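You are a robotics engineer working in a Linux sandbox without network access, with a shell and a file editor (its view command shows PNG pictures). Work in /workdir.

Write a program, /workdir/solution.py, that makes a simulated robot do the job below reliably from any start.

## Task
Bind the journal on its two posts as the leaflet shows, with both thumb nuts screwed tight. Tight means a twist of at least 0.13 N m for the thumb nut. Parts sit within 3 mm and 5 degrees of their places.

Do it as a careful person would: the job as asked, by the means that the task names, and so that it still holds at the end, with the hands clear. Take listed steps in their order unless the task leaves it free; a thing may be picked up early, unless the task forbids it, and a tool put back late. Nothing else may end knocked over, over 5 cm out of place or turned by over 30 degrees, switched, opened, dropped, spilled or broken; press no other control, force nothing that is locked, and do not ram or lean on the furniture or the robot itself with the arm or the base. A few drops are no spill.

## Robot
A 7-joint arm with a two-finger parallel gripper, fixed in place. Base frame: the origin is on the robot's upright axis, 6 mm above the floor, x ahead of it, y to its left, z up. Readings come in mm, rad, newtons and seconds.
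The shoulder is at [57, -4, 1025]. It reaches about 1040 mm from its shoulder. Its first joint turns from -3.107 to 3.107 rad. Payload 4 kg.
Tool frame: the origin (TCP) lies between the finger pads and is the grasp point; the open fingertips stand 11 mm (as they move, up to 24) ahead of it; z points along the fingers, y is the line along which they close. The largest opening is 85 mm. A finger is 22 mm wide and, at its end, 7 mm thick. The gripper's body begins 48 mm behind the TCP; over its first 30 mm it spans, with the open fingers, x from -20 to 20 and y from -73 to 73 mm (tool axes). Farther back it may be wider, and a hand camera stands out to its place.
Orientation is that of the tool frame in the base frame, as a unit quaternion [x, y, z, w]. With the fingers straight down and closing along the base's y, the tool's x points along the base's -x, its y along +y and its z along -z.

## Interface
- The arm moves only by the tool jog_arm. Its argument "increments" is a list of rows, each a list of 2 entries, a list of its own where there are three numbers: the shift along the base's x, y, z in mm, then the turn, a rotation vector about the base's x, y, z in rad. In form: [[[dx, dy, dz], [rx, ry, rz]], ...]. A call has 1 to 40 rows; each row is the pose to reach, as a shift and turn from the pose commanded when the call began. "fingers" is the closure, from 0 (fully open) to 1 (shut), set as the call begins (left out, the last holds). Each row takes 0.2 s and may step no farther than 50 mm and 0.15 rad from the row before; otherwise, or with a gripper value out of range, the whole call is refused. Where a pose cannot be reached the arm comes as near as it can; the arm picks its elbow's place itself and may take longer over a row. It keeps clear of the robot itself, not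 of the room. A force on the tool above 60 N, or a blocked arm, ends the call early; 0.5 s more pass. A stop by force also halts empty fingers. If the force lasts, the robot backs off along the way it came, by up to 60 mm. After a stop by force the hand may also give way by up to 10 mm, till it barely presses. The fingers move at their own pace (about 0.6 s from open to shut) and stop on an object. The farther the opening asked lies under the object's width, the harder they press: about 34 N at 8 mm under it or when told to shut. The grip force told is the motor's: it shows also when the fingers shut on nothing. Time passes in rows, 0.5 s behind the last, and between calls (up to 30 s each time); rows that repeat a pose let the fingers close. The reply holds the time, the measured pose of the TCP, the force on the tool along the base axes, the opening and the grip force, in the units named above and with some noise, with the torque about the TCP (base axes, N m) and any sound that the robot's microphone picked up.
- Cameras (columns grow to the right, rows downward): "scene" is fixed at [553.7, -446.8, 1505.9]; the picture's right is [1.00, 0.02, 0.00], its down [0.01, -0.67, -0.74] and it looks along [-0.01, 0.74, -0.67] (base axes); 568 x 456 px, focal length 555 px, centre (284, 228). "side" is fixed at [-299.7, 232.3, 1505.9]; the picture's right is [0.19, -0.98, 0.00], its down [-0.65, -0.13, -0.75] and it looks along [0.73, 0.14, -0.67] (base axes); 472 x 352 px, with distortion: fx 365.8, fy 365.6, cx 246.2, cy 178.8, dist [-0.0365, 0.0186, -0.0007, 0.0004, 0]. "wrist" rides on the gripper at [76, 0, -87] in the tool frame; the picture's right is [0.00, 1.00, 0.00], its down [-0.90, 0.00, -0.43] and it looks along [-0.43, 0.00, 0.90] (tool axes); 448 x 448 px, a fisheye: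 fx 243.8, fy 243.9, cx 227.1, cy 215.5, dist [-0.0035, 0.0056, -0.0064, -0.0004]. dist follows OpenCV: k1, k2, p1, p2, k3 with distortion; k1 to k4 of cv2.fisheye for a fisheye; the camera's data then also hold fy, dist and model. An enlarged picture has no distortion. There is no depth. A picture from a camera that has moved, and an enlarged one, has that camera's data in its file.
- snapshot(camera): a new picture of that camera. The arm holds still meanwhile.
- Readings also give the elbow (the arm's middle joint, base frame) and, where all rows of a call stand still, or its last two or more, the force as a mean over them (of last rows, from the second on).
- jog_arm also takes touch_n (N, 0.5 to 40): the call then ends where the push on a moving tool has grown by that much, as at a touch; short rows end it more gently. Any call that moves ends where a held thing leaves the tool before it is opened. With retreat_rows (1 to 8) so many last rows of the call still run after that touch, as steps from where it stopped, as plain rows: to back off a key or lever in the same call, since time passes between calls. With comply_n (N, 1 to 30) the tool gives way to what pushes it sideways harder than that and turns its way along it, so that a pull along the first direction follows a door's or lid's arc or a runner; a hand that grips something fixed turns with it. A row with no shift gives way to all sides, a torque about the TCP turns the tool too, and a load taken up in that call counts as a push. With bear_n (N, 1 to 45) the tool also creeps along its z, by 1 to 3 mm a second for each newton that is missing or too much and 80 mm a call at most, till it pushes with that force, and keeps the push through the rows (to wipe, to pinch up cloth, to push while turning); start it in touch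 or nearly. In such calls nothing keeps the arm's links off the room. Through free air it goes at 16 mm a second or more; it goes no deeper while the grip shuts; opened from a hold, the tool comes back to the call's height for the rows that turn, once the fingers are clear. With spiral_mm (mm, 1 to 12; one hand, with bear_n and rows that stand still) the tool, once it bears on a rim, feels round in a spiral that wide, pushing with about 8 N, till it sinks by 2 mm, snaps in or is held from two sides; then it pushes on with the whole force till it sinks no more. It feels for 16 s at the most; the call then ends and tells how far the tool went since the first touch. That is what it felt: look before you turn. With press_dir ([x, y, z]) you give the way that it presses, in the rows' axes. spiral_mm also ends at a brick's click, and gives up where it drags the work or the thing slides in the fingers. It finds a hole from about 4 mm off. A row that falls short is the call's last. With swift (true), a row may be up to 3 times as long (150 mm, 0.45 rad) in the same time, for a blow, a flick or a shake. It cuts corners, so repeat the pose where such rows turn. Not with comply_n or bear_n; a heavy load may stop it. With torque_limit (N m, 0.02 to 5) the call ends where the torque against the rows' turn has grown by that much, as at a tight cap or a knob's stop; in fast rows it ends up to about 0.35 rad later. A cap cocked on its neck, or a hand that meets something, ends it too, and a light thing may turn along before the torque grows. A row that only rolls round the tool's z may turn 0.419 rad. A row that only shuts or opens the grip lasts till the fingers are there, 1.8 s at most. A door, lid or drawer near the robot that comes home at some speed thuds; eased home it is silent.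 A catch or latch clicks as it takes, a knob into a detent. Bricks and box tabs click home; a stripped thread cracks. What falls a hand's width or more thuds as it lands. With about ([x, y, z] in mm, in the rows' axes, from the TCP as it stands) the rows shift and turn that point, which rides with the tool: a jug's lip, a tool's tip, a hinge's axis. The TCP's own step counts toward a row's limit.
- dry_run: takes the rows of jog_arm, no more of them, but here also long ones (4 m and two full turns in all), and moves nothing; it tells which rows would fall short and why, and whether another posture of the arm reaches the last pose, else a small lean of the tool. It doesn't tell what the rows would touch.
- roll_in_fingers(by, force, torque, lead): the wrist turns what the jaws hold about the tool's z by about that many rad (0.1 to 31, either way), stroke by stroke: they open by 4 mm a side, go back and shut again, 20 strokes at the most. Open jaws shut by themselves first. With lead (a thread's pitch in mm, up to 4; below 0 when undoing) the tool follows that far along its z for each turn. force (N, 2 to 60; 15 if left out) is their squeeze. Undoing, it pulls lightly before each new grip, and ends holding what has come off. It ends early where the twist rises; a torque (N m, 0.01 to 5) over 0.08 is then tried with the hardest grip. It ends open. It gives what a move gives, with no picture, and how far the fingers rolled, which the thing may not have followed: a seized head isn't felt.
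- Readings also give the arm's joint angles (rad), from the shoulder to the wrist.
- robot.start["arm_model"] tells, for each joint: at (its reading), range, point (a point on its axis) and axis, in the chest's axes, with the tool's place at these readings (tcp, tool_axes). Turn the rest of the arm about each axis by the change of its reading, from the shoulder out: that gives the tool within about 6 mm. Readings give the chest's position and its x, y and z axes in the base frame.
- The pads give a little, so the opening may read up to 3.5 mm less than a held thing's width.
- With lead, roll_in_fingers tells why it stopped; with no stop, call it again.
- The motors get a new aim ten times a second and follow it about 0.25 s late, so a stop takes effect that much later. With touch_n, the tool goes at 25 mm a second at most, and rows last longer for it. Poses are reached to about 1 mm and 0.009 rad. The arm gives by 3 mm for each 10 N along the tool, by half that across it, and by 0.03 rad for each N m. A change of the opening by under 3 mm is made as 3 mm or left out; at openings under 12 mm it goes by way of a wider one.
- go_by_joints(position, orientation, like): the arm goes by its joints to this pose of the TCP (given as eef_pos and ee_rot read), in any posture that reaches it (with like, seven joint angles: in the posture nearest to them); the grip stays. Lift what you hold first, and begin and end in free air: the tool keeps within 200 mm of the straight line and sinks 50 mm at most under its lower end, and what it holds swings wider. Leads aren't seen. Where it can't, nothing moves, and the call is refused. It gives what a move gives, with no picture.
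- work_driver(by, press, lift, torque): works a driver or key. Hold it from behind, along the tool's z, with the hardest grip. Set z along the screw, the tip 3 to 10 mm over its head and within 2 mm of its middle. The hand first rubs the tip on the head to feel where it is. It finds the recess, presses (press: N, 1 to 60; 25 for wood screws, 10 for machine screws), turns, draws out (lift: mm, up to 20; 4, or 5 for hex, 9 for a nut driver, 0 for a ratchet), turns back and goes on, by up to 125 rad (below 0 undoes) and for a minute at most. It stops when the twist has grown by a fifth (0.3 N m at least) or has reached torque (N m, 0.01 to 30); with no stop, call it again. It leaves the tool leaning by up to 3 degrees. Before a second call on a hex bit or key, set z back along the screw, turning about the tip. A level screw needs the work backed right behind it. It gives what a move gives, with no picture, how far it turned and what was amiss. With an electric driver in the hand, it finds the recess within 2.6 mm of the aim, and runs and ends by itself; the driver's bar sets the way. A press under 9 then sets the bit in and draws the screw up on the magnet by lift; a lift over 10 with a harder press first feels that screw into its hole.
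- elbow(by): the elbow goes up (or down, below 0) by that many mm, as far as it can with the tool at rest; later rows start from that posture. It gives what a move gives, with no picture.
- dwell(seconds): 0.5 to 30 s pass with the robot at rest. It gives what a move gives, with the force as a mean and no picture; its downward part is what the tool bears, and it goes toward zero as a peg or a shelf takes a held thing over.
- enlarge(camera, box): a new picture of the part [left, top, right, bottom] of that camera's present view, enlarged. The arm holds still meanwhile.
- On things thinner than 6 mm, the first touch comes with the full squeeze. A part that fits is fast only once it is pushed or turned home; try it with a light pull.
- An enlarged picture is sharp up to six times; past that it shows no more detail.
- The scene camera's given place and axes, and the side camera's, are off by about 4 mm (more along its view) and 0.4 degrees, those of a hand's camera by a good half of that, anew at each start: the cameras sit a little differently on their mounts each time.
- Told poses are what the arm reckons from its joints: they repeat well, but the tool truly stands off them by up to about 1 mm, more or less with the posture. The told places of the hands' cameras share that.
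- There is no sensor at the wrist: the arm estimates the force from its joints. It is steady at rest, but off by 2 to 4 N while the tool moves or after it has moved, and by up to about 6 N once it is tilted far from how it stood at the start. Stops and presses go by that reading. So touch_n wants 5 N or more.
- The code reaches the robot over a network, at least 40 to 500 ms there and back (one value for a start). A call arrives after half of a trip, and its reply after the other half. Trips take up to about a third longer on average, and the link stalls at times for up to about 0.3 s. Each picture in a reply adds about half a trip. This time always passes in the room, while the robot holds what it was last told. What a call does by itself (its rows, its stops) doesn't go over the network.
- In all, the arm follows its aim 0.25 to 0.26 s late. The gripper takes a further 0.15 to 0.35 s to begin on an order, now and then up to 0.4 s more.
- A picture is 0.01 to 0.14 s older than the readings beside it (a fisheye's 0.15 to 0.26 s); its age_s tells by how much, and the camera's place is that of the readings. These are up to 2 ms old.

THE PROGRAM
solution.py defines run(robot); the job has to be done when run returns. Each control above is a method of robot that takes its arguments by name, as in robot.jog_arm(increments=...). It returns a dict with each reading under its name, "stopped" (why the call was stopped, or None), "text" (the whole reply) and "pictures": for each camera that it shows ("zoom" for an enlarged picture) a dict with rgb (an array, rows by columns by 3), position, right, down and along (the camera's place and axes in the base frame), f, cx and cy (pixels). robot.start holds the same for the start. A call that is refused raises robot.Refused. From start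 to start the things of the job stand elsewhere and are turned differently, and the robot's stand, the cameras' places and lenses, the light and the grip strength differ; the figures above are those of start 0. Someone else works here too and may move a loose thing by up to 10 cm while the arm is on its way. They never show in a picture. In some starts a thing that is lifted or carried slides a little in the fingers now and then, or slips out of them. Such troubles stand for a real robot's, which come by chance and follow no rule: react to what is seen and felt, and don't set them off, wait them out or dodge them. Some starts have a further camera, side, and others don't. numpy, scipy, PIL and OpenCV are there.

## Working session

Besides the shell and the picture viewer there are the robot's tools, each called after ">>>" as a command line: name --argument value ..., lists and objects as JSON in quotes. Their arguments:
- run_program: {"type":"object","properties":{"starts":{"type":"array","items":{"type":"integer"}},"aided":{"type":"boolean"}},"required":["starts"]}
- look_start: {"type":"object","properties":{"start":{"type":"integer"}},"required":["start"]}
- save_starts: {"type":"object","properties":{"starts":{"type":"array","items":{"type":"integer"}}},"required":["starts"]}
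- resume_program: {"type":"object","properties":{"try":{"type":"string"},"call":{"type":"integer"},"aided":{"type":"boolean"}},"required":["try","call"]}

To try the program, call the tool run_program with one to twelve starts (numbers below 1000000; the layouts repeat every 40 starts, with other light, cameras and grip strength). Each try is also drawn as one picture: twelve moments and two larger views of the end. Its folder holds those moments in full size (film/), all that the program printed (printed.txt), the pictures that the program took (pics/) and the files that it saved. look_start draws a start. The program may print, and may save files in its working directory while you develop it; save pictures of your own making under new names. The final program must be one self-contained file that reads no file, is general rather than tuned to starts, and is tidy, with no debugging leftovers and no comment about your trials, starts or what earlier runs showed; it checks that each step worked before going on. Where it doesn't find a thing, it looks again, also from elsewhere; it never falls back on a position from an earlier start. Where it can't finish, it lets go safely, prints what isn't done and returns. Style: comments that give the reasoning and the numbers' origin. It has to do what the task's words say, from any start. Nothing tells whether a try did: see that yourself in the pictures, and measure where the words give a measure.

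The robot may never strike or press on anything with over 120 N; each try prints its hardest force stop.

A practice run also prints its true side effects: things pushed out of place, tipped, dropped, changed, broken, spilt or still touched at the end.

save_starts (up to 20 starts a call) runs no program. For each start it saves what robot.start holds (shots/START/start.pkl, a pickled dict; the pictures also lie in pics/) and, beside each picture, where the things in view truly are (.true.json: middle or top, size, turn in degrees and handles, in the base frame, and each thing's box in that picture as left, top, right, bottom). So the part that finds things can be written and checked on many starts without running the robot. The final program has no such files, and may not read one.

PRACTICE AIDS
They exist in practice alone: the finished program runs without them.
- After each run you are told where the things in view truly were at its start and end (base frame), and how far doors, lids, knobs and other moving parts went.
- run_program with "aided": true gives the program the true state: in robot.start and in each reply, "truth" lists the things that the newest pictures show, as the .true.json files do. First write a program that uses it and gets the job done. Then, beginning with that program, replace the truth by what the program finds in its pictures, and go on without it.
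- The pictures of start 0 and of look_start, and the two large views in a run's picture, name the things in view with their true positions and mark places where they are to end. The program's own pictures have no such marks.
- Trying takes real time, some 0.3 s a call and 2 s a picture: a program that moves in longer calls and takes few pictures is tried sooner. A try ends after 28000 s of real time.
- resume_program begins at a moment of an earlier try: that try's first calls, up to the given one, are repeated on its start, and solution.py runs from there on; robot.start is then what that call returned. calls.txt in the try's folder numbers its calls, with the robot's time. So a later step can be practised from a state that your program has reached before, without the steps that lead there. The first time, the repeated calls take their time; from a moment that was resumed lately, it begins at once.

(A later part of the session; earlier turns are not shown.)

```bash
cd /workdir && ls && wc -l src/* && cat src/a_head.py src/b_parts.py src/c_vision.py
```

```text
__pycache__
build.sh
dev
mont.py
pics
runs
shots
solution.py
src
start0
  134 src/a_head.py
   96 src/b_parts.py
  202 src/c_vision.py
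  265 src/d_find.py
  142 src/e_arm.py
  149 src/f_plan.py
  756 src/g_job.py
 1744 total
"""Bind the chunky journal on its two posts and screw both thumb nuts tight.

The leaflet's steps: teal, brown, yellow, pink and blue page, each followed by a spacer bead on
either post, then the front cover and the two nuts.

Everything is found with the wrist camera, by fitting the parts' edges to enlarged pictures. Each
part is looked at just before it is gripped, measured again in the fingers together with the post
tips, lowered with a force guard and checked where it lies. A part that can't be gripped square (too
far away, or lying on its side) is first set down upright on a free spot.

Units are mm, rad and N. A pose is a 4 x 4 matrix. The board frame has its origin on the board's top
in the middle of the jig, x from the posts to the pages' free edge, y towards the leaflet.
"""
import itertools
from contextlib import suppress
from dataclasses import dataclass
from functools import lru_cache

import cv2
import numpy as np
from scipy.optimize import least_squares
from scipy.spatial.transform import Rotation

DEG = np.pi / 180
X, Y, Z = np.eye(3)


class Setback(Exception):
    """A step didn't work, but the job can go on after a new look."""


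class GiveUp(Exception):
    """The job can't be finished."""


# ---------------------------------------------------------------------------------------- geometry

def pose_of(position=(0, 0, 0), rotation=np.eye(3)):
    pose = np.eye(4)
    pose[:3, :3], pose[:3, 3] = rotation, position
    return pose


def turn(vector):
    return Rotation.from_rotvec(vector).as_matrix()


def turn_vector(rotation):
    return Rotation.from_matrix(rotation).as_rotvec()


def inverse(pose):
    return pose_of(-pose[:3, :3].T @ pose[:3, 3], pose[:3, :3].T)


def apply(pose, points):
    return np.asarray(points) @ pose[:3, :3].T + pose[:3, 3]


def shifted(pose, by):
    """The pose moved along the axes that it is given in."""
    return pose_of(by) @ pose


def nudged(pose, step):
    """The pose moved along (step[:3]) and turned about (step[3:]) its own axes."""
    return pose @ pose_of(step[:3], turn(step[3:]))


def unit(vectors):
    vectors = np.asarray(vectors, float)
    return vectors / np.maximum(np.linalg.norm(vectors, axis=-1, keepdims=True), 1e-12)


def wrap(angle):
    return (angle + np.pi) % (2 * np.pi) - np.pi


def angle_between(a, b):
    return float(np.arccos(np.clip(unit(a) @ unit(b), -1, 1)))


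def swing(a, b):
    """The smallest turn, as a vector, that takes direction a to direction b."""
    return unit(np.cross(a, b)) * angle_between(a, b)


def heading(rotation):
    return float(np.arctan2(rotation[1, 0], rotation[0, 0]))


def level(pose):
    """The pose with its z axis set upright."""
    return pose_of(pose[:3, 3], turn(swing(pose[:3, 2], Z)) @ pose[:3, :3])


def fingers_down(yaw=0.0, lean=(0, 0, 0)):
    """Tool axes with the fingers down, turned about the vertical and then leant by a turn vector."""
    return turn(lean) @ turn(Z * yaw) @ np.diag([-1.0, 1.0, -1.0])


def yaw_and_lean(rotation):
    """The inverse of fingers_down."""
    lean = swing(-Z, rotation[:, 2])
    return heading(turn(-lean) @ rotation @ np.diag([-1.0, 1.0, -1.0])), lean


def rectangle(x0, x1, y0, y1):
    return np.array([[x0, y0], [x1, y0], [x1, y1], [x0, y1]], float)


def polygon(radius, corners, centre=(0, 0), phase=0.0):
    angles = phase + np.arange(corners) * 2 * np.pi / corners
    return np.c_[np.cos(angles), np.sin(angles)] * radius + centre


def at_height(outline, z):
    return np.c_[outline, np.full(len(outline), float(z))]


def inside(outline, points, margin=0.0):
    """Which points lie, seen from above, in a convex anticlockwise outline grown by the margin."""
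    along = unit(np.roll(outline, -1, 0) - outline)
    offsets = np.asarray(points)[..., None, :2] - outline
    return (along[:, 1] * offsets[..., 0] - along[:, 0] * offsets[..., 1]).max(-1) <= margin


def sight_crossings(points, eye):
    """Where the lines from the eye to the points cross the plane z = 0."""
    return points + (eye - points) * (points[..., 2:] / (points[..., 2:] - eye[2]))


def grid_points(*axes):
    return np.stack(np.meshgrid(*axes), -1).reshape(-1, len(axes))


# ----------------------------------------------------------------- the parts and the hand, as sizes
# All sizes were measured in rectified wrist pictures, good to about 0.3 mm.

BOARD = rectangle(-380, 380, -160, 160)
TABLE_Z = -18.0                                   # the board is this thick
TABLE_FRONT = -205.0
LEAFLET = np.array([[-210, 228, TABLE_Z], [320, 228, TABLE_Z], [320, 360, 260], [-210, 360, 260]])  # at its nearest
JIG, JIG_HEIGHT = rectangle(-56.5, 56.5, -74, 74), 10.0
SHEET, SHEET_THICKNESS = rectangle(-47.5, 47.5, -65, 65), 3.0    # pages and covers alike
PRINT = rectangle(-23.5, 47.5, -65, 65)           # the coloured part, beside the spine strip
PANEL = rectangle(-23, 43.25, -60.25, 60.25)      # the orange paper inside the back cover
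PANEL_Z = 3.3
HOLES, HOLE_RADIUS = np.array([[-35.5, -42.0], [-35.5, 42.0]]), 3.2
POST_HEIGHT, POST_RADIUS, TIP_RADIUS = 81.0, 2.45, 1.5           # the tip is chamfered to a flat
THREAD = 10.0                                     # the threaded length; it ends in a small step
PITCH = 0.8                                       # that of an M5 thread, as the posts are 5 mm thick
TIGHT = 0.2                                       # N m; half as much again as asked, as it is estimated
ORNAMENT_X = 11.5                                 # each page's ornament is the only thing to grip
BEVEL = 0.7                                       # its rounded edge shows this far below its top
RING_HEIGHT = 10.0                                # beads and nuts alike


@dataclass(frozen=True, eq=False)
class Page:
    """A kind of page. Its frame: the middle of the upper face, z up, x away from the holes."""
    name: str
    colours: tuple        # typical RGB of the print and of the ornament
    ornament: np.ndarray  # outline
    height: float         # of the ornament
    grips: tuple          # directions in which the fingers can close on it, in degrees from x


@dataclass(frozen=True)
class Ring:
    """A bead or a nut. Its frame: the middle, z along the bore."""
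    name: str
    radius: float
    bore: float           # radius


def _block(length, width):
    return rectangle(ORNAMENT_X - length / 2, ORNAMENT_X + length / 2, -width / 2, width / 2)


_ANY_WAY = tuple(range(0, 180, 15))
PAGES = (  # in the leaflet's order
    Page("teal page", ((78, 146, 148), (182, 143, 98)), polygon(19.0, 32, (ORNAMENT_X, 0)), 10, _ANY_WAY),
    Page("brown page", ((142, 80, 57), (195, 188, 165)), _block(25, 50), 10, (0, 90)),
    Page("yellow page", ((222, 176, 75), (180, 185, 210)), _block(34, 34), 10, (0, 90)),
    Page("pink page", ((190, 85, 122), (109, 73, 50)), polygon(22.0, 6, (ORNAMENT_X, 0), 30 * DEG), 10, (0, 60, 120)),
    Page("blue page", ((91, 110, 170), (225, 203, 175)), polygon(17.7, 32, (ORNAMENT_X, 0)), 10, _ANY_WAY),
    Page("front cover", ((98, 137, 76), (150, 120, 65)), _block(50, 28), 9, (0, 90)),
)
BEAD = Ring("spacer bead", 8.85, 3.0)
NUT = Ring("thumb nut", 10.74, 3.15)


@dataclass(eq=False)
class Thing:
    kind: object          # a Page or a Ring
    pose: np.ndarray
    evidence: float = 0   # for a ring, see ring_evidence


CAMERA_MOUNT = pose_of([75.7, 0.1, -87.3],        # as drawn; the true one is calibrated at each start
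                       turn(Y * -25.5 * DEG) @ np.array([[0.0, -1, 0], [1, 0, 0], [0, 0, 1]]))
STROKE = 85.0                                     # the widest opening
PAD_HALF_WIDTH = 11.0
PALM_Z = -48.0


def fingertip_z(opening):
    """The fingers swing on 57 mm links, so their tips advance from 11 to 24 mm as they close."""
    return 11 + 0.96 * (np.sqrt(57.15 ** 2 - (opening / 2 - 4.95) ** 2) - 43.1)


def hand_boxes(opening):
    """The hand as boxes (low corner, high corner) in the tool frame; the first four are the fingers."""
    half, tip = opening / 2, fingertip_z(opening)
    one_side = [((-11, half, tip - 37), (11, half + 7.5, tip)),             # pad
                ((-9, half + 7, tip - 37), (9, half + 14, tip - 5)),        # the finger's back
                ((-15, half - 3, tip - 55), (15, half + 34, tip - 32)),     # knuckle
                ((-18, 5, -95), (18, 73, tip - 55))]                        # links
    boxes = []
    for (x0, y0, z0), (x1, y1, z1) in one_side:
        boxes += [((x0, y0, z0), (x1, y1, z1)), ((x0, -y1, z0), (x1, -y0, z1))]
    boxes += [((-20, -38, -100), (20, 38, PALM_Z)),                         # palm
              ((-54, -16, -121), (-30, 16, -80)),                           # plug
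              ((-38, -38, -200), (38, 38, -98)),                            # body
              ((-48, -48, -350), (48, 48, -200)),                           # wrist
              ((37, -49, -168), (78, 49, -130)),                            # the arm's own camera
              ((38, -15, -122), (98, 15, -79))]                             # hand camera
    return np.array(boxes, float)


# ------------------------------------------------------------------------------ pictures and edges

def past_hand(points, opening, eye=CAMERA_MOUNT[:3, 3]):
    """Which points, given in the tool frame, the fingers and the palm don't hide from the camera."""
    rays = points - eye + 1e-9
    seen = np.ones(rays.shape[:-1], bool)
    for low, high in hand_boxes(opening)[:9]:
        a, b = (low - 0.4 - eye) / rays, (high + 0.4 - eye) / rays
        enter, leave = np.minimum(a, b).max(-1), np.maximum(a, b).min(-1)
        seen &= ~((enter < leave) & (enter < 1) & (leave > 0))
    return seen


class View:
    """An enlarged (hence distortion-free) wrist picture, with the camera's calibrated pose."""

    def __init__(self, picture, correction, opening):
        axes = np.array([picture["right"], picture["down"], picture["along"]]).T
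        self.told = pose_of(picture["position"], Rotation.from_matrix(axes).as_matrix())
        self.pose = self.told @ correction
        self.tool = self.told @ inverse(CAMERA_MOUNT)
        self.opening = opening
        self.f = float(picture["f"])
        self.centre = np.array([picture["cx"], picture["cy"]]) - 0.5  # told from the pixel's corner
        self.rgb = np.asarray(picture["rgb"], np.float32)
        self._blurred = {0: self.rgb}
        self._fields = {}

    @property
    def eye(self):
        return self.pose[:3, 3]

    def project(self, points):
        local = (np.asarray(points) - self.eye) @ self.pose[:3, :3]
        return local[..., :2] / np.maximum(local[..., 2:], 1e-6) * self.f + self.centre

    def pixel_size(self, point):
        return float((np.asarray(point) - self.eye) @ self.pose[:3, 2]) / self.f

    def onto_plane(self, pixels, point, normal=Z):
        flat = (np.asarray(pixels, float) - self.centre) / self.f
        rays = np.concatenate([flat, np.ones_like(flat[..., :1])], -1) @ self.pose[:3, :3].T
        return self.eye + rays * (((point - self.eye) @ normal) / (rays @ normal))[..., None]

    def shows(self, points, border=3):
        """Which points are inside the picture and not behind the fingers or the palm."""
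        pixels = self.project(points)
        framed = ((pixels > border) & (pixels < np.array(self.rgb.shape[1::-1]) - 1 - border)).all(-1)
        to_tool = inverse(self.tool)
        return framed & past_hand(apply(to_tool, points), self.opening, apply(to_tool, self.eye))

    def blurred(self, sigma):
        key = round(sigma * 2) / 2
        if key not in self._blurred:
            self._blurred[key] = cv2.GaussianBlur(self.rgb, (0, 0), key)
        return self._blurred[key]

    def colours(self, pixels, sigma=0):
        return sample(self.blurred(sigma), pixels)

    def edge_field(self, sigma):
        """Per pixel, an edge's doubled direction as a vector, of length 1 for any clear edge."""
        key = max(1.0, round(sigma * 2) / 2)
        if key not in self._fields:
            image = np.log(self.blurred(key) + 15)  # ratios, so that shade doesn't matter
            gx, gy = (cv2.Sobel(image, -1, *d, scale=key / 8) for d in ((1, 0), (0, 1)))
            field = np.dstack([(gx * gx - gy * gy).sum(2), 2 * (gx * gy).sum(2)])
            size = np.linalg.norm(field, axis=2, keepdims=True) + 1e-9
            self._fields[key] = field / size * np.sqrt(size) / (np.sqrt(size) + 0.06)
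        return self._fields[key]

    def from_above(self, frame, xs, ys):
        """The picture laid onto the frame's xy plane (rows follow ys), and where it is valid."""
        points = apply(frame, np.dstack([*np.meshgrid(xs, ys), np.zeros((len(ys), len(xs)))]))
        shrink = abs(xs[1] - xs[0]) / self.pixel_size(points[len(ys) // 2, len(xs) // 2])
        return self.colours(self.project(points), 0.4 * shrink if shrink > 1.3 else 0), self.shows(points)


def sample(image, pixels):
    """The image's values at fractional pixels, for any shape of array."""
    flat = np.asarray(pixels, np.float32).reshape(-1, 2)
    rows = -(-len(flat) // 1024)
    grid = np.resize(flat, (rows, 1024, 2))
    values = cv2.remap(image, grid, None, cv2.INTER_LINEAR, borderMode=cv2.BORDER_REPLICATE)
    return values.reshape(rows * 1024, -1)[:len(flat)].reshape(*np.shape(pixels)[:-1], -1)


# An edge model is a function that, given the camera's place in the thing's own frame, returns the
# edges in sight as rows [point, direction, darker]. Where darker is 1 the picture has to get darker
# to the right of the direction (seen from above); that tells a rim from the foot of its wall.

def outline_edges(outline, z, spacing, darker=0.0):
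    """Points along an anticlockwise outline (clockwise for a hole), clear of its corners."""
    rows = []
    for a, b in zip(outline, np.roll(outline, -1, 0)):
        count = max(1, round(np.linalg.norm(b - a) / spacing))
        for share in (np.arange(count) + 0.5) / count:
            rows.append([*(a + share * (b - a)), z, *unit(b - a), 0, darker])
    return np.array(rows)


def circle_edges(centre, radius, count, darker=0.0):
    """Points on a level circle; a negative radius makes it a hole."""
    out = at_height(polygon(1, count), 0)
    return np.c_[centre + out * abs(radius), np.cross(Z, out) * np.sign(radius), np.full(count, darker)]


def wall_in_sight(edges, eye):
    """Sine of the angle under which the wall below each point of a rim is seen."""
    return (np.cross(edges[:, 3:6], Z) * unit(eye - edges[:, :3])).sum(1)


def with_shaded_wall(edges, eye):
    return np.c_[edges[:, :6], wall_in_sight(edges, eye) > 0.05]


def edge_pixels(view, model, pose):
    """The model's visible edge points in the picture: rows, pixels and normals to the right."""
    rows = model(apply(inverse(pose), view.eye))
    rows = rows[view.shows(apply(pose, rows[:, :3]))]
    pixels = view.project(apply(pose, rows[:, :3]))
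    along = unit(view.project(apply(pose, rows[:, :3] + 0.1 * rows[:, 3:6])) - pixels)
    return rows, pixels, np.c_[-along[:, 1], along[:, 0]]


def seek_edges(view, pixels, normals, darker, reach):
    """Distance in pixels from each point to the best edge across it, and that edge's contrast."""
    step = max(0.5, reach / 8)
    offsets = np.arange(-np.ceil(reach / step) - 2, np.ceil(reach / step) + 3) * step
    along = np.c_[normals[:, 1], -normals[:, 0]]
    grid = (pixels[:, None, None] + offsets[:, None, None] * normals[:, None, None]
            + np.arange(-2, 3)[:, None] * max(1, step) * along[:, None, None])
    profile = view.colours(grid, max(0.5, 0.7 * step)).mean(2)  # the mean along it calms the texture
    slope = profile[:, 2:] - profile[:, :-2]
    strength = np.linalg.norm(slope, axis=2)
    strength[(slope.sum(2) > 0) & (darker[:, None] > 0)] = 0
    left, mid, right = strength[:, :-2], strength[:, 1:-1], strength[:, 2:]
    offsets = offsets[2:-2]
    merit = mid * ((mid >= left) & (mid > right)) * np.exp(-(offsets / reach) ** 2)
    at = np.arange(len(pixels)), merit.argmax(1)
    curve = np.minimum(left[at] - 2 * mid[at] + right[at], -1e-6)
    distance = offsets[at[1]] + step * np.clip(0.5 * (left[at] - right[at]) / curve, -0.5, 0.5)
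    contrast = mid[at] / (profile[:, 2:-2][at].mean(1) + 20) * (merit[at] > 0)
    return distance, contrast


def fit_edges(view, model, guess, reaches, slack, axes=np.eye(3)):
    """The pose that lays the model's edges on the picture's, sought within ever shorter reaches (mm).
    Slack tells how far it may be off the guess, along and about the axes. Robust weights let hidden
    or wrongly matched stretches drop out."""
    def moved(step):
        return pose_of(guess[:3, 3] + axes @ step[:3], turn(axes @ step[3:]) @ guess[:3, :3])

    step, prior = np.zeros(6), np.asarray(slack, float) ** -2
    size = view.pixel_size(guess[:3, 3])
    for reach in reaches:
        rows, pixels, normals = edge_pixels(view, model, moved(step))
        if len(rows) < 6:
            break
        distance, contrast = seek_edges(view, pixels, normals, rows[:, 6], max(1.5, reach / size))
        error, trust = -distance * size, np.clip(contrast / 0.15, 0, 1) ** 2 / 0.3 ** 2  # an edge is good to 0.3 mm
        slopes = np.array([((view.project(apply(moved(step + probe), rows[:, :3])) - pixels) * normals).sum(1)
                           for probe in 1e-4 * np.eye(6)]).T * size / 1e-4
        change = np.zeros(6)
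        for scale in (reach, reach / 2, reach / 3, reach / 4, reach / 4):
            weight = trust / (1 + ((error + slopes @ change) / scale) ** 2) ** 2
            change = -np.linalg.solve(slopes.T @ (slopes * weight[:, None]) + np.diag(prior),
                                      slopes.T @ (error * weight) + step * prior)
        step = step + change
    return moved(step)


def edge_support(view, model, pose, tolerance=0.3):
    """The share of the model's edges in sight that the picture bears out (0 if few are in sight)."""
    rows, pixels, normals = edge_pixels(view, model, pose)
    if len(rows) < 0.3 * len(model(apply(inverse(pose), view.eye))):
        return 0.0
    tolerance = max(0.8, tolerance / view.pixel_size(pose[:3, 3]))
    distance, contrast = seek_edges(view, pixels, normals, rows[:, 6], 4 * tolerance)
    return float(np.mean((np.abs(distance) < tolerance) * np.clip(contrast / 0.06, 0, 1)))


def doubled(directions):
    """Directions at twice their angle, so that opposite ones are alike."""
    return np.c_[directions[:, 0] ** 2 - directions[:, 1] ** 2, 2 * directions[:, 0] * directions[:, 1]]


def slide_model(view, model, pose, reach, normal=Z, blur=0.4):
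    """Slide the model over the picture by up to reach, in the plane with that normal, to where its
    edges agree best. Returns the agreement (-1 to 1) and the pose."""
    rows, pixels, normals = edge_pixels(view, model, pose)
    if len(rows) < 12:
        return -1.0, pose
    size = view.pixel_size(pose[:3, 3])
    sigma = max(1.0, blur / size)
    steps = np.arange(-round(reach / size / sigma), round(reach / size / sigma) + 1) * sigma
    shifts = grid_points(steps, steps)
    scores = (sample(view.edge_field(sigma), pixels + shifts[:, None]) * doubled(normals)).sum(2).mean(1)
    place = view.onto_plane(view.project(pose[:3, 3]) + shifts[scores.argmax()], pose[:3, 3], normal)
    return float(scores.max()), pose_of(place, pose[:3, :3])
```

```bash
cd /workdir && cat src/d_find.py
```

```text
# ------------------------------------------------------------------------------ finding the things

ON_A_FLOOR = (3, 3, 0.1, 0.005, 0.005, 0.2)  # the slack of what can only slide and turn
LEANING = (3, 3, 0.5, 0.2, 0.2, 0.2)


def panel_model(_eye):
    return outline_edges(PANEL, PANEL_Z, 3, darker=1)


def jig_model(eye):
    return np.r_[panel_model(eye), with_shaded_wall(outline_edges(JIG, JIG_HEIGHT, 4), eye)]


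BOARD_EDGES = outline_edges(BOARD, 0, 2)


def board_model(eye):
    return with_shaded_wall(BOARD_EDGES, eye)


def wall_outlines(radius, heights, eye):
    """The two lines where an upright cylinder's wall turns out of sight."""
    spread = np.arccos(min(1.0, radius / max(np.hypot(*eye[:2]), 1e-6)))
    sides = [unit(turn(Z * angle) @ (eye * [1, 1, 0])) * radius for angle in (-spread, spread)]
    return np.array([[*(side + Z * z), *Z, 0] for side in sides for z in heights]).reshape(-1, 7)


def tip_model(eye):
    """A post's flat tip, the far side of its chamfer and the outlines of the thread below."""
    shoulder = circle_edges(-1.4 * Z, POST_RADIUS, 20)
    length = int(9 * np.linalg.norm(unit(eye)[:2]))
    return np.r_[circle_edges(np.zeros(3), TIP_RADIUS, 24), shoulder[wall_in_sight(shoulder, eye) < 0],
                 wall_outlines(POST_RADIUS, np.linspace(-2, -9, length), eye)]


SHEET_EDGES = np.concatenate([outline_edges(SHEET, 0, 4)]
                             + [circle_edges([*hole, 0], -HOLE_RADIUS, 14) for hole in HOLES])
SEAM_EDGES = np.array([edge for edge in outline_edges(PRINT, 0, 5) if edge[0] == PRINT[0, 0]])


def sheet_model(eye):
    return np.r_[with_shaded_wall(SHEET_EDGES, eye), SEAM_EDGES]


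@lru_cache(None)
def page_model(page):
    top = outline_edges(page.ornament, page.height - BEVEL, 3)
    return lambda eye: np.r_[sheet_model(eye), with_shaded_wall(top, eye)]


@lru_cache(None)
def ring_model(ring):
    top = Z * RING_HEIGHT / 2
    rim, foot = circle_edges(top, ring.radius, 40), circle_edges(-top, ring.radius, 40)
    bore = circle_edges(top, -ring.bore, 14)

    def model(eye):
        flip = np.array([1, 1, 1] if eye[2] > 0 else [1, -1, -1])  # a ring's two faces are alike
        eye = eye * flip
        facing = wall_in_sight(rim, eye) > 0.1  # else the foot can't be told from the rim
        face = np.r_[rim, bore] if unit(eye - top)[2] > 0.12 else rim[facing]
        heights = np.linspace(-4, 4, int(7 * np.linalg.norm(unit(eye)[:2])))
        return np.r_[face, foot[facing], wall_outlines(ring.radius, heights, eye)] * [*flip, *flip, 1]
    return model


def model_of(kind):
    return page_model(kind) if isinstance(kind, Page) else ring_model(kind)


def find_jig(view, centre):
    """A score and the board's rough pose: a light frame round an orange panel on dark green, on grey."""
    cell, origin = 4.0, np.array([-68.0, -88.0])
    template = np.full((45, 35, 3), 110, np.float32)
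    for outline, colour in ((JIG, (215, 170, 140)), (SHEET, (45, 60, 45)), (PANEL, (210, 135, 75))):
        cv2.fillPoly(template, [np.round((outline - origin) / cell * 16).astype(np.int32)], colour, shift=4)
    steps = np.arange(-480, 481, cell)
    image, valid = view.from_above(pose_of(centre), steps, steps)
    image[~valid] = 110
    best = 0.0, None
    for yaw in np.arange(0, 360, 6) * DEG:
        frame = pose_of(centre, turn(Z * yaw))
        pixels = (np.dstack(np.meshgrid(steps, steps)) @ frame[:2, :2].T - steps[0]) / cell
        scores = cv2.matchTemplate(sample(image, pixels), template, cv2.TM_CCOEFF_NORMED)
        _, score, _, corner = cv2.minMaxLoc(scores)
        if score > best[0]:
            best = score, frame @ pose_of([*(steps[list(corner)] - origin), 0])
    return best


def calibrate(views, board):
    """The camera's true mount and the board's pose, from pictures of the panel taken from all sides.
    Returns both, and the misfit that is left in mm."""
    corners = at_height(PANEL, PANEL_Z)
    seen = []
    for view in views:
        pose = slide_model(view, panel_model, board, 12, blur=1.0)[1]
        pose = fit_edges(view, panel_model, pose, (3, 1.5, 0.8), (9, 9, 9, 0.005, 0.005, 0.03))
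        if edge_support(view, panel_model, pose) > 0.7:
            seen.append((view, view.project(apply(pose, corners))))
    if len(seen) < len(views) - 1:
        return np.eye(4), board, np.inf

    def poses(numbers):
        return nudged(np.eye(4), numbers[:6]), nudged(level(board), [*numbers[6:9], 0, 0, numbers[9]])

    def misfit(numbers):
        correction, frame = poses(numbers)
        errors = []
        for view, pixels in seen:
            view.pose = view.told @ correction
            errors.append((view.project(apply(frame, corners)) - pixels) * view.pixel_size(frame[:3, 3]))
        # The mount is said to be off by some 3 mm and 0.004 rad; a corner is found to 0.15 mm.
        return np.r_[np.ravel(errors), 0.15 * numbers[:3] / 3, 0.15 * numbers[3:6] / 0.004]

    best = least_squares(misfit, np.zeros(10), x_scale="jac", loss="soft_l1", f_scale=0.3)
    return *poses(best.x), float(np.sqrt(np.mean(best.fun ** 2)))


def top_view(views, frame, xs, ys):
    """One picture from above out of several, the sharpest on top, and where it is valid."""
    image, covered = np.zeros((len(ys), len(xs), 3), np.float32), np.zeros((len(ys), len(xs)), bool)
    for view in sorted(views, key=lambda view: view.f):
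        part, valid = view.from_above(frame, xs, ys)
        image[valid | ~covered] = part[valid | ~covered]
        covered |= valid
    return image, covered


def peaks(score, least, count, spacing):
    """The (value, row, column) of the highest values, at least spacing cells apart."""
    score = np.float32(score)
    for _ in range(count):
        row, column = np.unravel_index(score.argmax(), score.shape)
        if score[row, column] < least:
            return
        yield score[row, column], row, column
        cv2.circle(score, (int(column), int(row)), int(spacing), 0, -1)


def likeness(colours, colour):
    """1 for the same colour. Brightness may differ by half and the ratios of colours by a third."""
    ratios = np.log((np.asarray(colours) + 10) / (np.asarray(colour) + 10))
    brightness = ratios.mean(-1, keepdims=True)
    return np.exp(-(brightness[..., 0] / 0.7) ** 2 - (((ratios - brightness) / 0.3) ** 2).sum(-1))


def ornament_scores(image, cell, page):
    """How much each place in a picture from above looks like the ornament amid the page's print."""
    steps = np.arange(-int(36 / cell), int(36 / cell) + 1) * cell
    distance = np.hypot(*np.meshgrid(steps, steps))
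    middle, around = np.float32(distance < 14), np.float32((distance > 24) & (distance < 34))
    printed, ornament = (likeness(image, colour) for colour in page.colours)
    return (cv2.filter2D(printed, -1, around / around.sum())
            * np.sqrt(cv2.filter2D(np.clip(ornament - printed, 0, 1), -1, middle / middle.sum()).clip(0)))


def fit_page(view, page, guess, reaches=(4, 2.5, 1.5, 1)):
    """The support and the pose of a page that lies about as guessed."""
    pose = fit_edges(view, page_model(page), guess, reaches, (9, 9, 9, 0.1, 0.1, 0.1))
    return edge_support(view, page_model(page), pose, 0.5), pose


def search_page(view, page, ornament, reach, tilts=(15,)):
    """The same from the rough place of its ornament alone. On the board's edge it tilts by some 15 degrees."""
    leans = np.concatenate([np.zeros((1, 3))] + [at_height(polygon(tilt * DEG, 6), 0) for tilt in tilts])
    trials = []
    for lean, yaw in itertools.product(leans, np.arange(0, 360, 8) * DEG):
        rotation = turn(lean) @ turn(Z * yaw)
        pose = pose_of(ornament - rotation @ [ORNAMENT_X, 0, page.height], rotation)
        trials.append(slide_model(view, page_model(page), pose, reach, blur=2.0))
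    trials.sort(key=lambda trial: -trial[0])
    return max((fit_page(view, page, pose, (6, 4, 2.5, 1.5, 1)) for _, pose in trials[:8]), key=lambda fit: fit[0])


def page_kind(view, pose):
    """Which page lies at this pose, by its colours and its ornament's outline."""
    def match(page):
        middle = page.ornament.mean(0)
        spots = (at_height(polygon(32, 24, middle), 0), at_height(polygon(10, 12, middle), page.height))
        colours = [np.median(view.colours(view.project(apply(pose, points)), 2), 0) for points in spots]
        outline = edge_support(view, lambda _: outline_edges(page.ornament, page.height - BEVEL, 3), pose, 0.7)
        return (likeness(colours[0], page.colours[0]) * np.sqrt(likeness(colours[1], page.colours[1]))
                * (outline + 0.3))
    return max(PAGES, key=match)


def blob_scores(image, cell):
    """How much a ring-sized patch differs from what lies left and right of it. The board's long
    edges, the mat and the table's grain all run along x, so they drop out."""
    image = np.log(cv2.GaussianBlur(image, (0, 0), 1.0 / cell) + 15)
    offsets = np.round(np.r_[-45:-12:4, 13:46:4] / cell).astype(int)
    columns = np.arange(image.shape[1])
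    background = np.median([image[:, np.clip(columns + offset, 0, columns[-1])] for offset in offsets], axis=0)
    differs = np.clip(np.linalg.norm(image - background, axis=2) / 0.35, 0, 1)
    return cv2.GaussianBlur(differs, (0, 0), 4 / cell) - cv2.GaussianBlur(differs, (0, 0), 12 / cell)


def bore_scores(image, cell):
    """How much darker a spot is than all that lies 6 mm from it, as a flat ring's bore is."""
    light = np.log(cv2.GaussianBlur(image.mean(2), (0, 0), 1.0 / cell) + 15)
    around = [np.roll(light, offset, (0, 1)) for offset in np.round(polygon(6 / cell, 8)).astype(int)]
    return np.min(around, axis=0) - light


def seen_past_board(model, pose, board):
    """The model without what the board hides of a thing on the table."""
    to_board = inverse(board) @ pose

    def visible(eye):
        rows = model(eye)
        points, eye = apply(to_board, rows[:, :3]), apply(to_board, eye)
        return rows[(points[:, 2] > -1) | ~inside(BOARD, sight_crossings(points, eye), 1.0)]
    return visible


def ring_evidence(view, model, pose):
    """The length of edge in mm that the model explains, less some for what it wrongly foretells."""
    rows, pixels, normals = edge_pixels(view, model, pose)
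    if len(rows) < 12:
        return 0.0
    size = view.pixel_size(pose[:3, 3])
    lengths = np.linalg.norm(view.project(apply(pose, rows[:, :3] + 1.4 * rows[:, 3:6])) - pixels, axis=1) * size
    distance, contrast = seek_edges(view, pixels, normals, rows[:, 6], max(2.0, 1.5 / size))
    aligned = (unit(sample(view.edge_field(0.35 / size), pixels)) * doubled(normals)).sum(1).clip(0)
    hits = np.exp(-(distance / max(0.8, 0.45 / size)) ** 2) * np.clip(contrast / 0.08, 0, 1) * aligned
    return float(((hits - 0.3) * lengths).sum())


def search_ring(view, point, board, floors, reach):
    """The best account of a ring in the direction of a point, on one of the floors (heights in the
    board frame): bead or nut; flat, on its side, or leaning against something. None if there is none."""
    def resting(ring, floor, pose):
        upright = min(1.0, abs(pose[2, 2]))
        height = floor + ring.radius * np.sqrt(1 - upright ** 2) + RING_HEIGHT / 2 * upright
        return pose_of(view.onto_plane(view.project(pose[:3, 3]), board[:3, 3] + Z * height), pose[:3, :3])

    def possible(floor, pose):
        local = apply(inverse(board), pose[:3, 3])
        if floor == TABLE_Z:
            return not inside(BOARD, local, 2.5)
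        return floor != 0 or (inside(BOARD, local, 2.5) and not inside(JIG, local, 2.5))

    def best_of(attitudes):
        trials = []
        for ring, floor, (tilt, yaw) in itertools.product((BEAD, NUT), floors, attitudes):
            pose = resting(ring, floor, pose_of(point, board[:3, :3] @ turn(Z * yaw) @ turn(Y * tilt)))
            agreement, pose = slide_model(view, ring_model(ring), pose, reach, blur=0.7)
            if possible(floor, pose):
                trials.append((agreement, ring, floor, pose, 0 < tilt < 90 * DEG))
        things = []
        for _, ring, floor, pose, leaning in sorted(trials, key=lambda trial: -trial[0])[:6]:
            model = seen_past_board(ring_model(ring), pose, board)
            for reaches in ((2, 1.4), (1, 0.7)):
                pose = resting(ring, floor, fit_edges(view, model, pose, reaches, LEANING if leaning else ON_A_FLOOR))
            if possible(floor, pose):  # a leaning ring has more freedom to fit, which is held against it
                things.append(Thing(ring, pose, ring_evidence(view, model, pose) - 5 * leaning))
        return things

    found = best_of([(0, 0)])
    if not any(thing.evidence > 38 for thing in found):  # three quarters of a flat ring's edges
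        found += best_of([(90 * DEG, yaw * DEG) for yaw in range(0, 180, 15)])
        found += best_of([(tilt * DEG, yaw * DEG) for tilt in (20, 45, 65) for yaw in range(0, 360, 30)])
    return max(found, key=lambda thing: thing.evidence, default=None)
```

```bash
cd /workdir && cat src/e_arm.py src/f_plan.py
```

```text
# ----------------------------------------------------------------------------------------- the arm

class Arm:
    """Moves, grip and pictures, in absolute poses."""

    def __init__(self, robot):
        self.robot = robot
        self.correction = np.eye(4)  # from the camera's told pose to its true one
        self.fisheye = robot.start["pictures"]["wrist"]
        model = robot.start["arm_model"]
        points = np.array(model["point"])
        self.shoulder = np.array([*points[0, :2], points[1, 2]]) + robot.start["chest position"]
        self.upper_arm = np.linalg.norm(points[3] - points[1])
        self.forearm = np.linalg.norm(points[5] - points[3])
        self.hand = np.linalg.norm(model["tcp"] - points[5])
        self.read(robot.start)
        self.aim = self.pose.copy()

    def read(self, reply):
        self.pose = pose_of(reply["eef_pos"], Rotation.from_quat(reply["ee_rot"]).as_matrix())
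        self.joints = np.array(reply["joint angles"])
        self.opening = float(reply["opening"])
        self.force = np.array(reply.get("mean force", reply["contact_force"]))
        self.stopped = reply.get("stopped")
        return reply

    def outwards(self, point):
        return unit((point - self.shoulder) * [1, 1, 0])

    def posture(self, pose):
        """Joint angles for a tool pose with the elbow straight up; None if that is out of reach or
        near a joint's end or a singularity."""
        wrist = pose[:3, 3] - self.hand * pose[:3, 2] - self.shoulder
        span, a, b = np.linalg.norm(wrist), self.upper_arm, self.forearm
        bend = np.arccos(np.clip((span ** 2 - a * a - b * b) / (2 * a * b), -1, 1))
        swivel = np.arctan2(wrist[1], wrist[0])
        lift = np.arccos(wrist[2] / span) - np.arctan2(b * np.sin(bend), a + b * np.cos(bend))
        rest = (turn(Z * swivel) @ turn(Y * (lift + bend))).T @ pose[:3, :3]
        twist, nod = -np.arctan2(rest[1, 2], rest[0, 2]), np.arccos(np.clip(rest[2, 2], -1, 1))
        if not (0.3 < bend < 2.45 and 0.3 < nod < 1.95 and abs(twist) < 1.5):
            return None
        return np.array([swivel, lift, 0, bend, twist, nod, wrap(np.pi - np.arctan2(rest[2, 1], -rest[2, 0]))])

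    def strain(self, pose, since=None):
        """A cost for choosing between poses: roll to get there, and nearness to the joints' ends."""
        joints, before = self.posture(pose), None if since is None else self.posture(since)
        if joints is None:
            return np.inf
        return (1.5 * abs(joints[6] - (self.joints if before is None else before)[6]) + 150 * max(0, abs(joints[6]) - 2.85)
                + 25 * max(0, 0.55 - joints[3]) + 40 * max(0, joints[3] - 2.3) + 3 * abs(joints[4]))

    def way_to(self, goal):
        """The tool's pose on the straight way to the goal, as a function of the share done. The tool
        rolls in the direction that keeps the last joint, which can't go all round, off its ends."""
        start = self.aim
        (yaw, lean), (end_yaw, end_lean) = yaw_and_lean(start[:3, :3]), yaw_and_lean(goal[:3, :3])
        roll = wrap(end_yaw - yaw)
        joints = self.posture(goal)
        if joints is not None:
            # With the fingers down, the last joint's angle is the yaw less the first joint's.
            ends_at = self.joints[6] + roll - (joints[0] - self.joints[0])
            roll += 2 * np.pi * round((joints[6] - ends_at) / (2 * np.pi))
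        return lambda share: pose_of(start[:3, 3] + share * (goal[:3, 3] - start[:3, 3]),
                                     fingers_down(yaw + share * roll, lean + share * (end_lean - lean)))

    def jog(self, poses, **options):
        """One call through these poses. Rows count from the pose last commanded, which the arm
        rounds to 0.8 mm and 0.009 rad; so that aim is kept, and only held to within half such a
        step of the readings."""
        rows = [[(pose[:3, 3] - self.aim[:3, 3]).tolist(),
                 turn_vector(pose[:3, :3] @ self.aim[:3, :3].T).tolist()] for pose in poses]
        reply = self.read(self.robot.jog_arm(increments=rows, **options))
        off = poses[-1][:3, 3] - self.pose[:3, 3]
        off_turn = turn_vector(poses[-1][:3, :3] @ self.pose[:3, :3].T)
        short = np.linalg.norm(off) > 3 or np.linalg.norm(off_turn) > 0.03
        if reply["stopped"] or short:
            self.aim = self.pose.copy()
            return False
        self.aim = pose_of(self.pose[:3, 3] + np.clip(off, -0.55, 0.55),
                           turn(np.clip(off_turn, -0.007, 0.007)) @ self.pose[:3, :3])
        return True

    def follow(self, poses, pace, **options):
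        """Go along densely given poses at pace mm (or 0.12 rad) a row. False if the arm stopped."""
        poses = [self.aim, *poses]
        lengths = [max(np.linalg.norm(b[:3, 3] - a[:3, 3]) / pace,
                       np.linalg.norm(turn_vector(b[:3, :3] @ a[:3, :3].T)) / 0.12, 1e-6)
                   for a, b in zip(poses, poses[1:])]
        done = np.r_[0, np.cumsum(lengths)]
        rows = []
        for mark in np.linspace(0, done[-1], int(np.ceil(done[-1])) + 1)[1:]:
            i = min(np.searchsorted(done, mark) - 1, len(lengths) - 1)
            a, b, share = poses[i], poses[i + 1], (mark - done[i]) / lengths[i]
            rows.append(pose_of(a[:3, 3] + share * (b[:3, 3] - a[:3, 3]),
                                turn(share * turn_vector(b[:3, :3] @ a[:3, :3].T)) @ a[:3, :3]))
        rows.append(rows[-1])  # lets the arm settle before a picture
        # 24 rows turn by less than half a turn, where a rotation vector would flip.
        return all(self.jog(rows[i:i + 24], **options) for i in range(0, len(rows), 24))

    def move(self, goal, pace=30, **options):
        return self.follow([goal], pace, **options)

    def roll(self, by):
        """Screw on what is between the fingers. Returns whether the twist rose to TIGHT."""
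        self.read(self.robot.roll_in_fingers(by=by, lead=PITCH if by > 0 else -PITCH, torque=TIGHT))
        self.aim = self.pose.copy()
        return "torque asked" in (self.stopped or "")

    def set_opening(self, opening):
        closure = float(np.clip(1 - opening / STROKE, 0, 1))
        self.jog([self.aim] * 3, fingers=closure)

    def raise_elbow(self):
        """Jogging lets the elbow drift sideways, which uses up the wrist's range. For free air only."""
        joints = self.posture(self.aim)
        if joints is None or abs(self.joints[2]) < 0.3 or abs(joints[6] - self.joints[6]) > 1:
            return
        try:
            self.read(self.robot.go_by_joints(position=self.aim[:3, 3].tolist(), like=joints.tolist(),
                                              orientation=Rotation.from_matrix(self.aim[:3, :3]).as_quat().tolist()))
        except self.robot.Refused:
            pass

    def picture(self, points):
        """An enlargement that takes in these points, as far as they are in the camera's field."""
        local = apply(inverse(self.pose @ CAMERA_MOUNT @ self.correction), points)
        off_axis = np.arctan2(np.hypot(local[:, 0], local[:, 1]), local[:, 2])
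        lens = self.fisheye
        pixels = unit(local[:, :2]) * lens["f"] * off_axis[:, None] + [lens["cx"], lens["cy"]]
        size = np.array(lens["rgb"].shape[1::-1])
        low, high = np.clip(pixels.min(0), 0, size), np.clip(pixels.max(0), 0, size)
        half = np.maximum((high - low) / 2, size / 14)  # past six times it gets no sharper
        middle = np.clip((low + high) / 2, half, size - half)
        box = [int(round(value)) for value in (*(middle - half), *(middle + half))]
        reply = self.robot.enlarge(camera="wrist", box=box)
        return View(reply["pictures"]["zoom"], self.correction, self.opening)

    def picture_round(self, point, radius):
        return self.picture(point + at_height(polygon(radius, 12), 0))



# ---------------------------------------------------------------------------------------- planning

@lru_cache(None)
def hand_points(opening):
    """Points on the faces of the hand that can meet something below it, denser on the fingers."""
    points = []
    for index, (low, high) in enumerate(hand_boxes(opening)):
        spacing = 2.5 if index < 4 else 5 if high[2] > -90 else 10
        xs, ys, zs = (np.linspace(a, b, int(np.ceil((b - a) / spacing)) + 1) for a, b in zip(low, high))
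        points += [grid_points(xs, ys, zs[-1:]), grid_points(xs[[0, -1]], ys, zs[::-2])]
    return np.concatenate(points)


@lru_cache(None)
def body_points(kind):
    """Points on a part's underside or rims."""
    if isinstance(kind, Page):
        return grid_points(np.linspace(*SHEET[:2, 0], 20), np.linspace(*SHEET[1:3, 1], 27), [-SHEET_THICKNESS])
    return np.concatenate([at_height(polygon(kind.radius, 24), side * RING_HEIGHT / 2) for side in (-1, 1)])


class Terrain:
    """The heights of all that the hand could hit, on a 1 mm grid in the board frame. A pose that is
    clear of it can also be reached from straight above."""
    ORIGIN, SIZE = np.array([-620, -380]), np.array([1240, 860])

    def __init__(self, board, tips, things, margin, post_margins):
        self.to_board = inverse(board)
        self.heights = np.full(self.SIZE[::-1], TABLE_Z, np.float32)
        self.add(at_height(BOARD, 0), margin / 2)
        self.add(at_height(SHEET, SHEET_THICKNESS), 0)  # the back cover, and the jig's rails round it
        for a, b in zip(range(4), (1, 2, 3, 0)):
            self.add(at_height(np.array([JIG[a], JIG[b], SHEET[b], SHEET[a]]), JIG_HEIGHT), margin)
        self.add(LEAFLET, margin)
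        for tip, post_margin in zip(apply(self.to_board, tips), post_margins):
            self.add(at_height(polygon(POST_RADIUS, 8, tip[:2]), POST_HEIGHT), post_margin)
        for thing in things:
            self.add_thing(thing, margin)

    def add(self, corners, margin):
        """Raise the ground to a flat top with these corners, grown by the margin."""
        hull = cv2.convexHull(np.float32(corners[:, :2]))[:, 0]
        low = np.clip(hull.min(0) - margin - self.ORIGIN, 0, self.SIZE).astype(int)
        high = np.clip(hull.max(0) + margin - self.ORIGIN + 2, 0, self.SIZE).astype(int)
        grid = np.dstack(np.meshgrid(np.arange(low[0], high[0]), np.arange(low[1], high[1]))) + self.ORIGIN
        plane = np.linalg.lstsq(at_height(corners[:, :2], 1), corners[:, 2], rcond=None)[0]
        top = np.where(inside(hull, grid, margin), grid @ plane[:2] + plane[2], -np.inf)
        window = self.heights[low[1]:high[1], low[0]:high[0]]
        np.maximum(window, top, out=window, casting="unsafe")

    def add_thing(self, thing, margin, ornament=True):
        pose = self.to_board @ thing.pose
        if isinstance(thing.kind, Ring):
            rims = apply(pose, body_points(thing.kind))
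            self.add(at_height(rims[:, :2], rims[:, 2].max()), margin)
            return
        self.add(apply(pose, at_height(SHEET, 0)), margin)
        if ornament:
            self.add(apply(pose, at_height(thing.kind.ornament, thing.kind.height)), margin + 2)

    def under(self, local):
        cells = np.clip(np.rint(local[:, :2] - self.ORIGIN), 0, self.SIZE - 1).astype(int)
        return self.heights[cells[:, 1], cells[:, 0]]

    def clearance(self, pose, points):
        """How far the points, given in the pose's frame, are above the ground at the least."""
        local = apply(self.to_board @ pose, points)
        return float((local[:, 2] - self.under(local)).min())

    def hand_clearance(self, tool, width):
        """The same for the hand, all the way from open to shut on a thing of this width."""
        return min(self.clearance(tool, hand_points(round(opening))) for opening in (width - 1, width + PLAY))


PLAY = 12.0      # the fingers open by this much more than a thing's width
GAP = 1.5        # the fingertips stay this far over a floor: poses are true to about 1 mm
LOOK = 65.0      # the close look is taken from this far above the grasp
LEEWAY = 3.0     # mm and degrees by which a load may sit otherwise than planned
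HOVER = 4.0      # a part's underside waits this far over the post tips


def grips(thing):
    """The ways in which the pads can take a thing: closing direction, width, and the middle and the
    direction of the 10 mm line along which they touch it."""
    axis = thing.pose[:3, 2] * (1 if thing.pose[2, 2] >= 0 else -1)
    if isinstance(thing.kind, Page):
        middle = apply(thing.pose, [ORNAMENT_X, 0, thing.kind.height / 2])
        for angle in thing.kind.grips:
            closing = turn(Z * angle * DEG) @ X
            yield thing.pose[:3, :3] @ closing, np.ptp(thing.kind.ornament @ closing[:2]), middle, axis
        return
    # Level across its diameter, starting along the board's edge where a tilted ring leans on it.
    across = unit(np.cross(Z, axis)) if axis[2] < 0.995 else unit(np.cross(axis, thing.pose[:3, 1]))
    for angle in _ANY_WAY:
        closing = turn(axis * angle * DEG) @ across
        if abs(closing[2]) < 0.2:
            yield closing, 2 * thing.kind.radius, thing.pose[:3, 3], axis
    if axis[2] < 0.2:
        yield axis, RING_HEIGHT, thing.pose[:3, 3], Z  # by its faces, only to fetch it into the open


def grasp_options(thing):
    """Tool axes round each grip, with the line of touch at some place across the pad. Yields a cost
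    for how far that is from square and central, and the rest as for grips."""
    for closing, width, middle, line in grips(thing):
        down = unit(closing * closing[2] - Z)
        square = float(swing(down, -line) @ closing)
        leans = [lean for lean in np.arange(-42, 43, 7) * DEG if abs(lean - square) > 3 * DEG]
        for lean in leans + [square] * (abs(square) < 45 * DEG):
            along = turn(closing * lean) @ down
            cost = 12 * min(abs(lean - square), 0.7) + 6 * abs(lean)
            for way, offset in itertools.product((closing, -closing), (0, 3, -3, 5.5, -5.5, 8, -8)):
                axes = np.array([np.cross(way, along), way, along]).T
                yield cost + 0.4 * abs(offset), axes, offset, width, middle, line


def pad_overlap(tool, width, middle, line):
    """How many mm of the line of touch lie well within the pad."""
    x, _, z = apply(inverse(tool), middle + np.outer(np.linspace(-4.5, 4.5, 10), line)).T
    return float(np.clip(np.minimum(PAD_HALF_WIDTH - np.abs(x), fingertip_z(width) - z) / 3, 0, 1).sum())


def facing_hand(kind, held):
    """A pose in the tool frame, turned over for a ring whose z points away from the hand."""
    return nudged(held, [0, 0, 0, np.pi, 0, 0]) if isinstance(kind, Ring) and held[2, 2] > 0 else held


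def release_attitude(kind, held, width):
    """How to set a thing down on a flat floor so that it ends flat: a cost and the tool's axes.

    A ring falls flat from a tilt of under 60 degrees (its diameter against its height), so the tool
    needn't lean all the way, which the camera wouldn't allow. A ring held by its faces stays on its side.
    """
    if isinstance(kind, Page):
        return 0.0, held[:3, :3].T
    if abs(held[1, 2]) > 0.7:
        return 30.0, fingers_down()
    options = [(np.inf, fingers_down())]
    for lean in np.arange(-60, 61, 5) * DEG:
        axes = fingers_down(0, Y * lean)
        tilt = np.arccos(min(1.0, abs((axes @ held[:3, 2])[2])))
        drop = (apply(held, body_points(kind)) @ axes[2]).min() - (hand_points(round(width)) @ axes[2]).min() + GAP
        if tilt < 51 * DEG and drop < 7:
            options.append((12 * tilt ** 2 + max(drop, 0) + 4 * abs(lean), axes))
    return min(options, key=lambda option: option[0])
```

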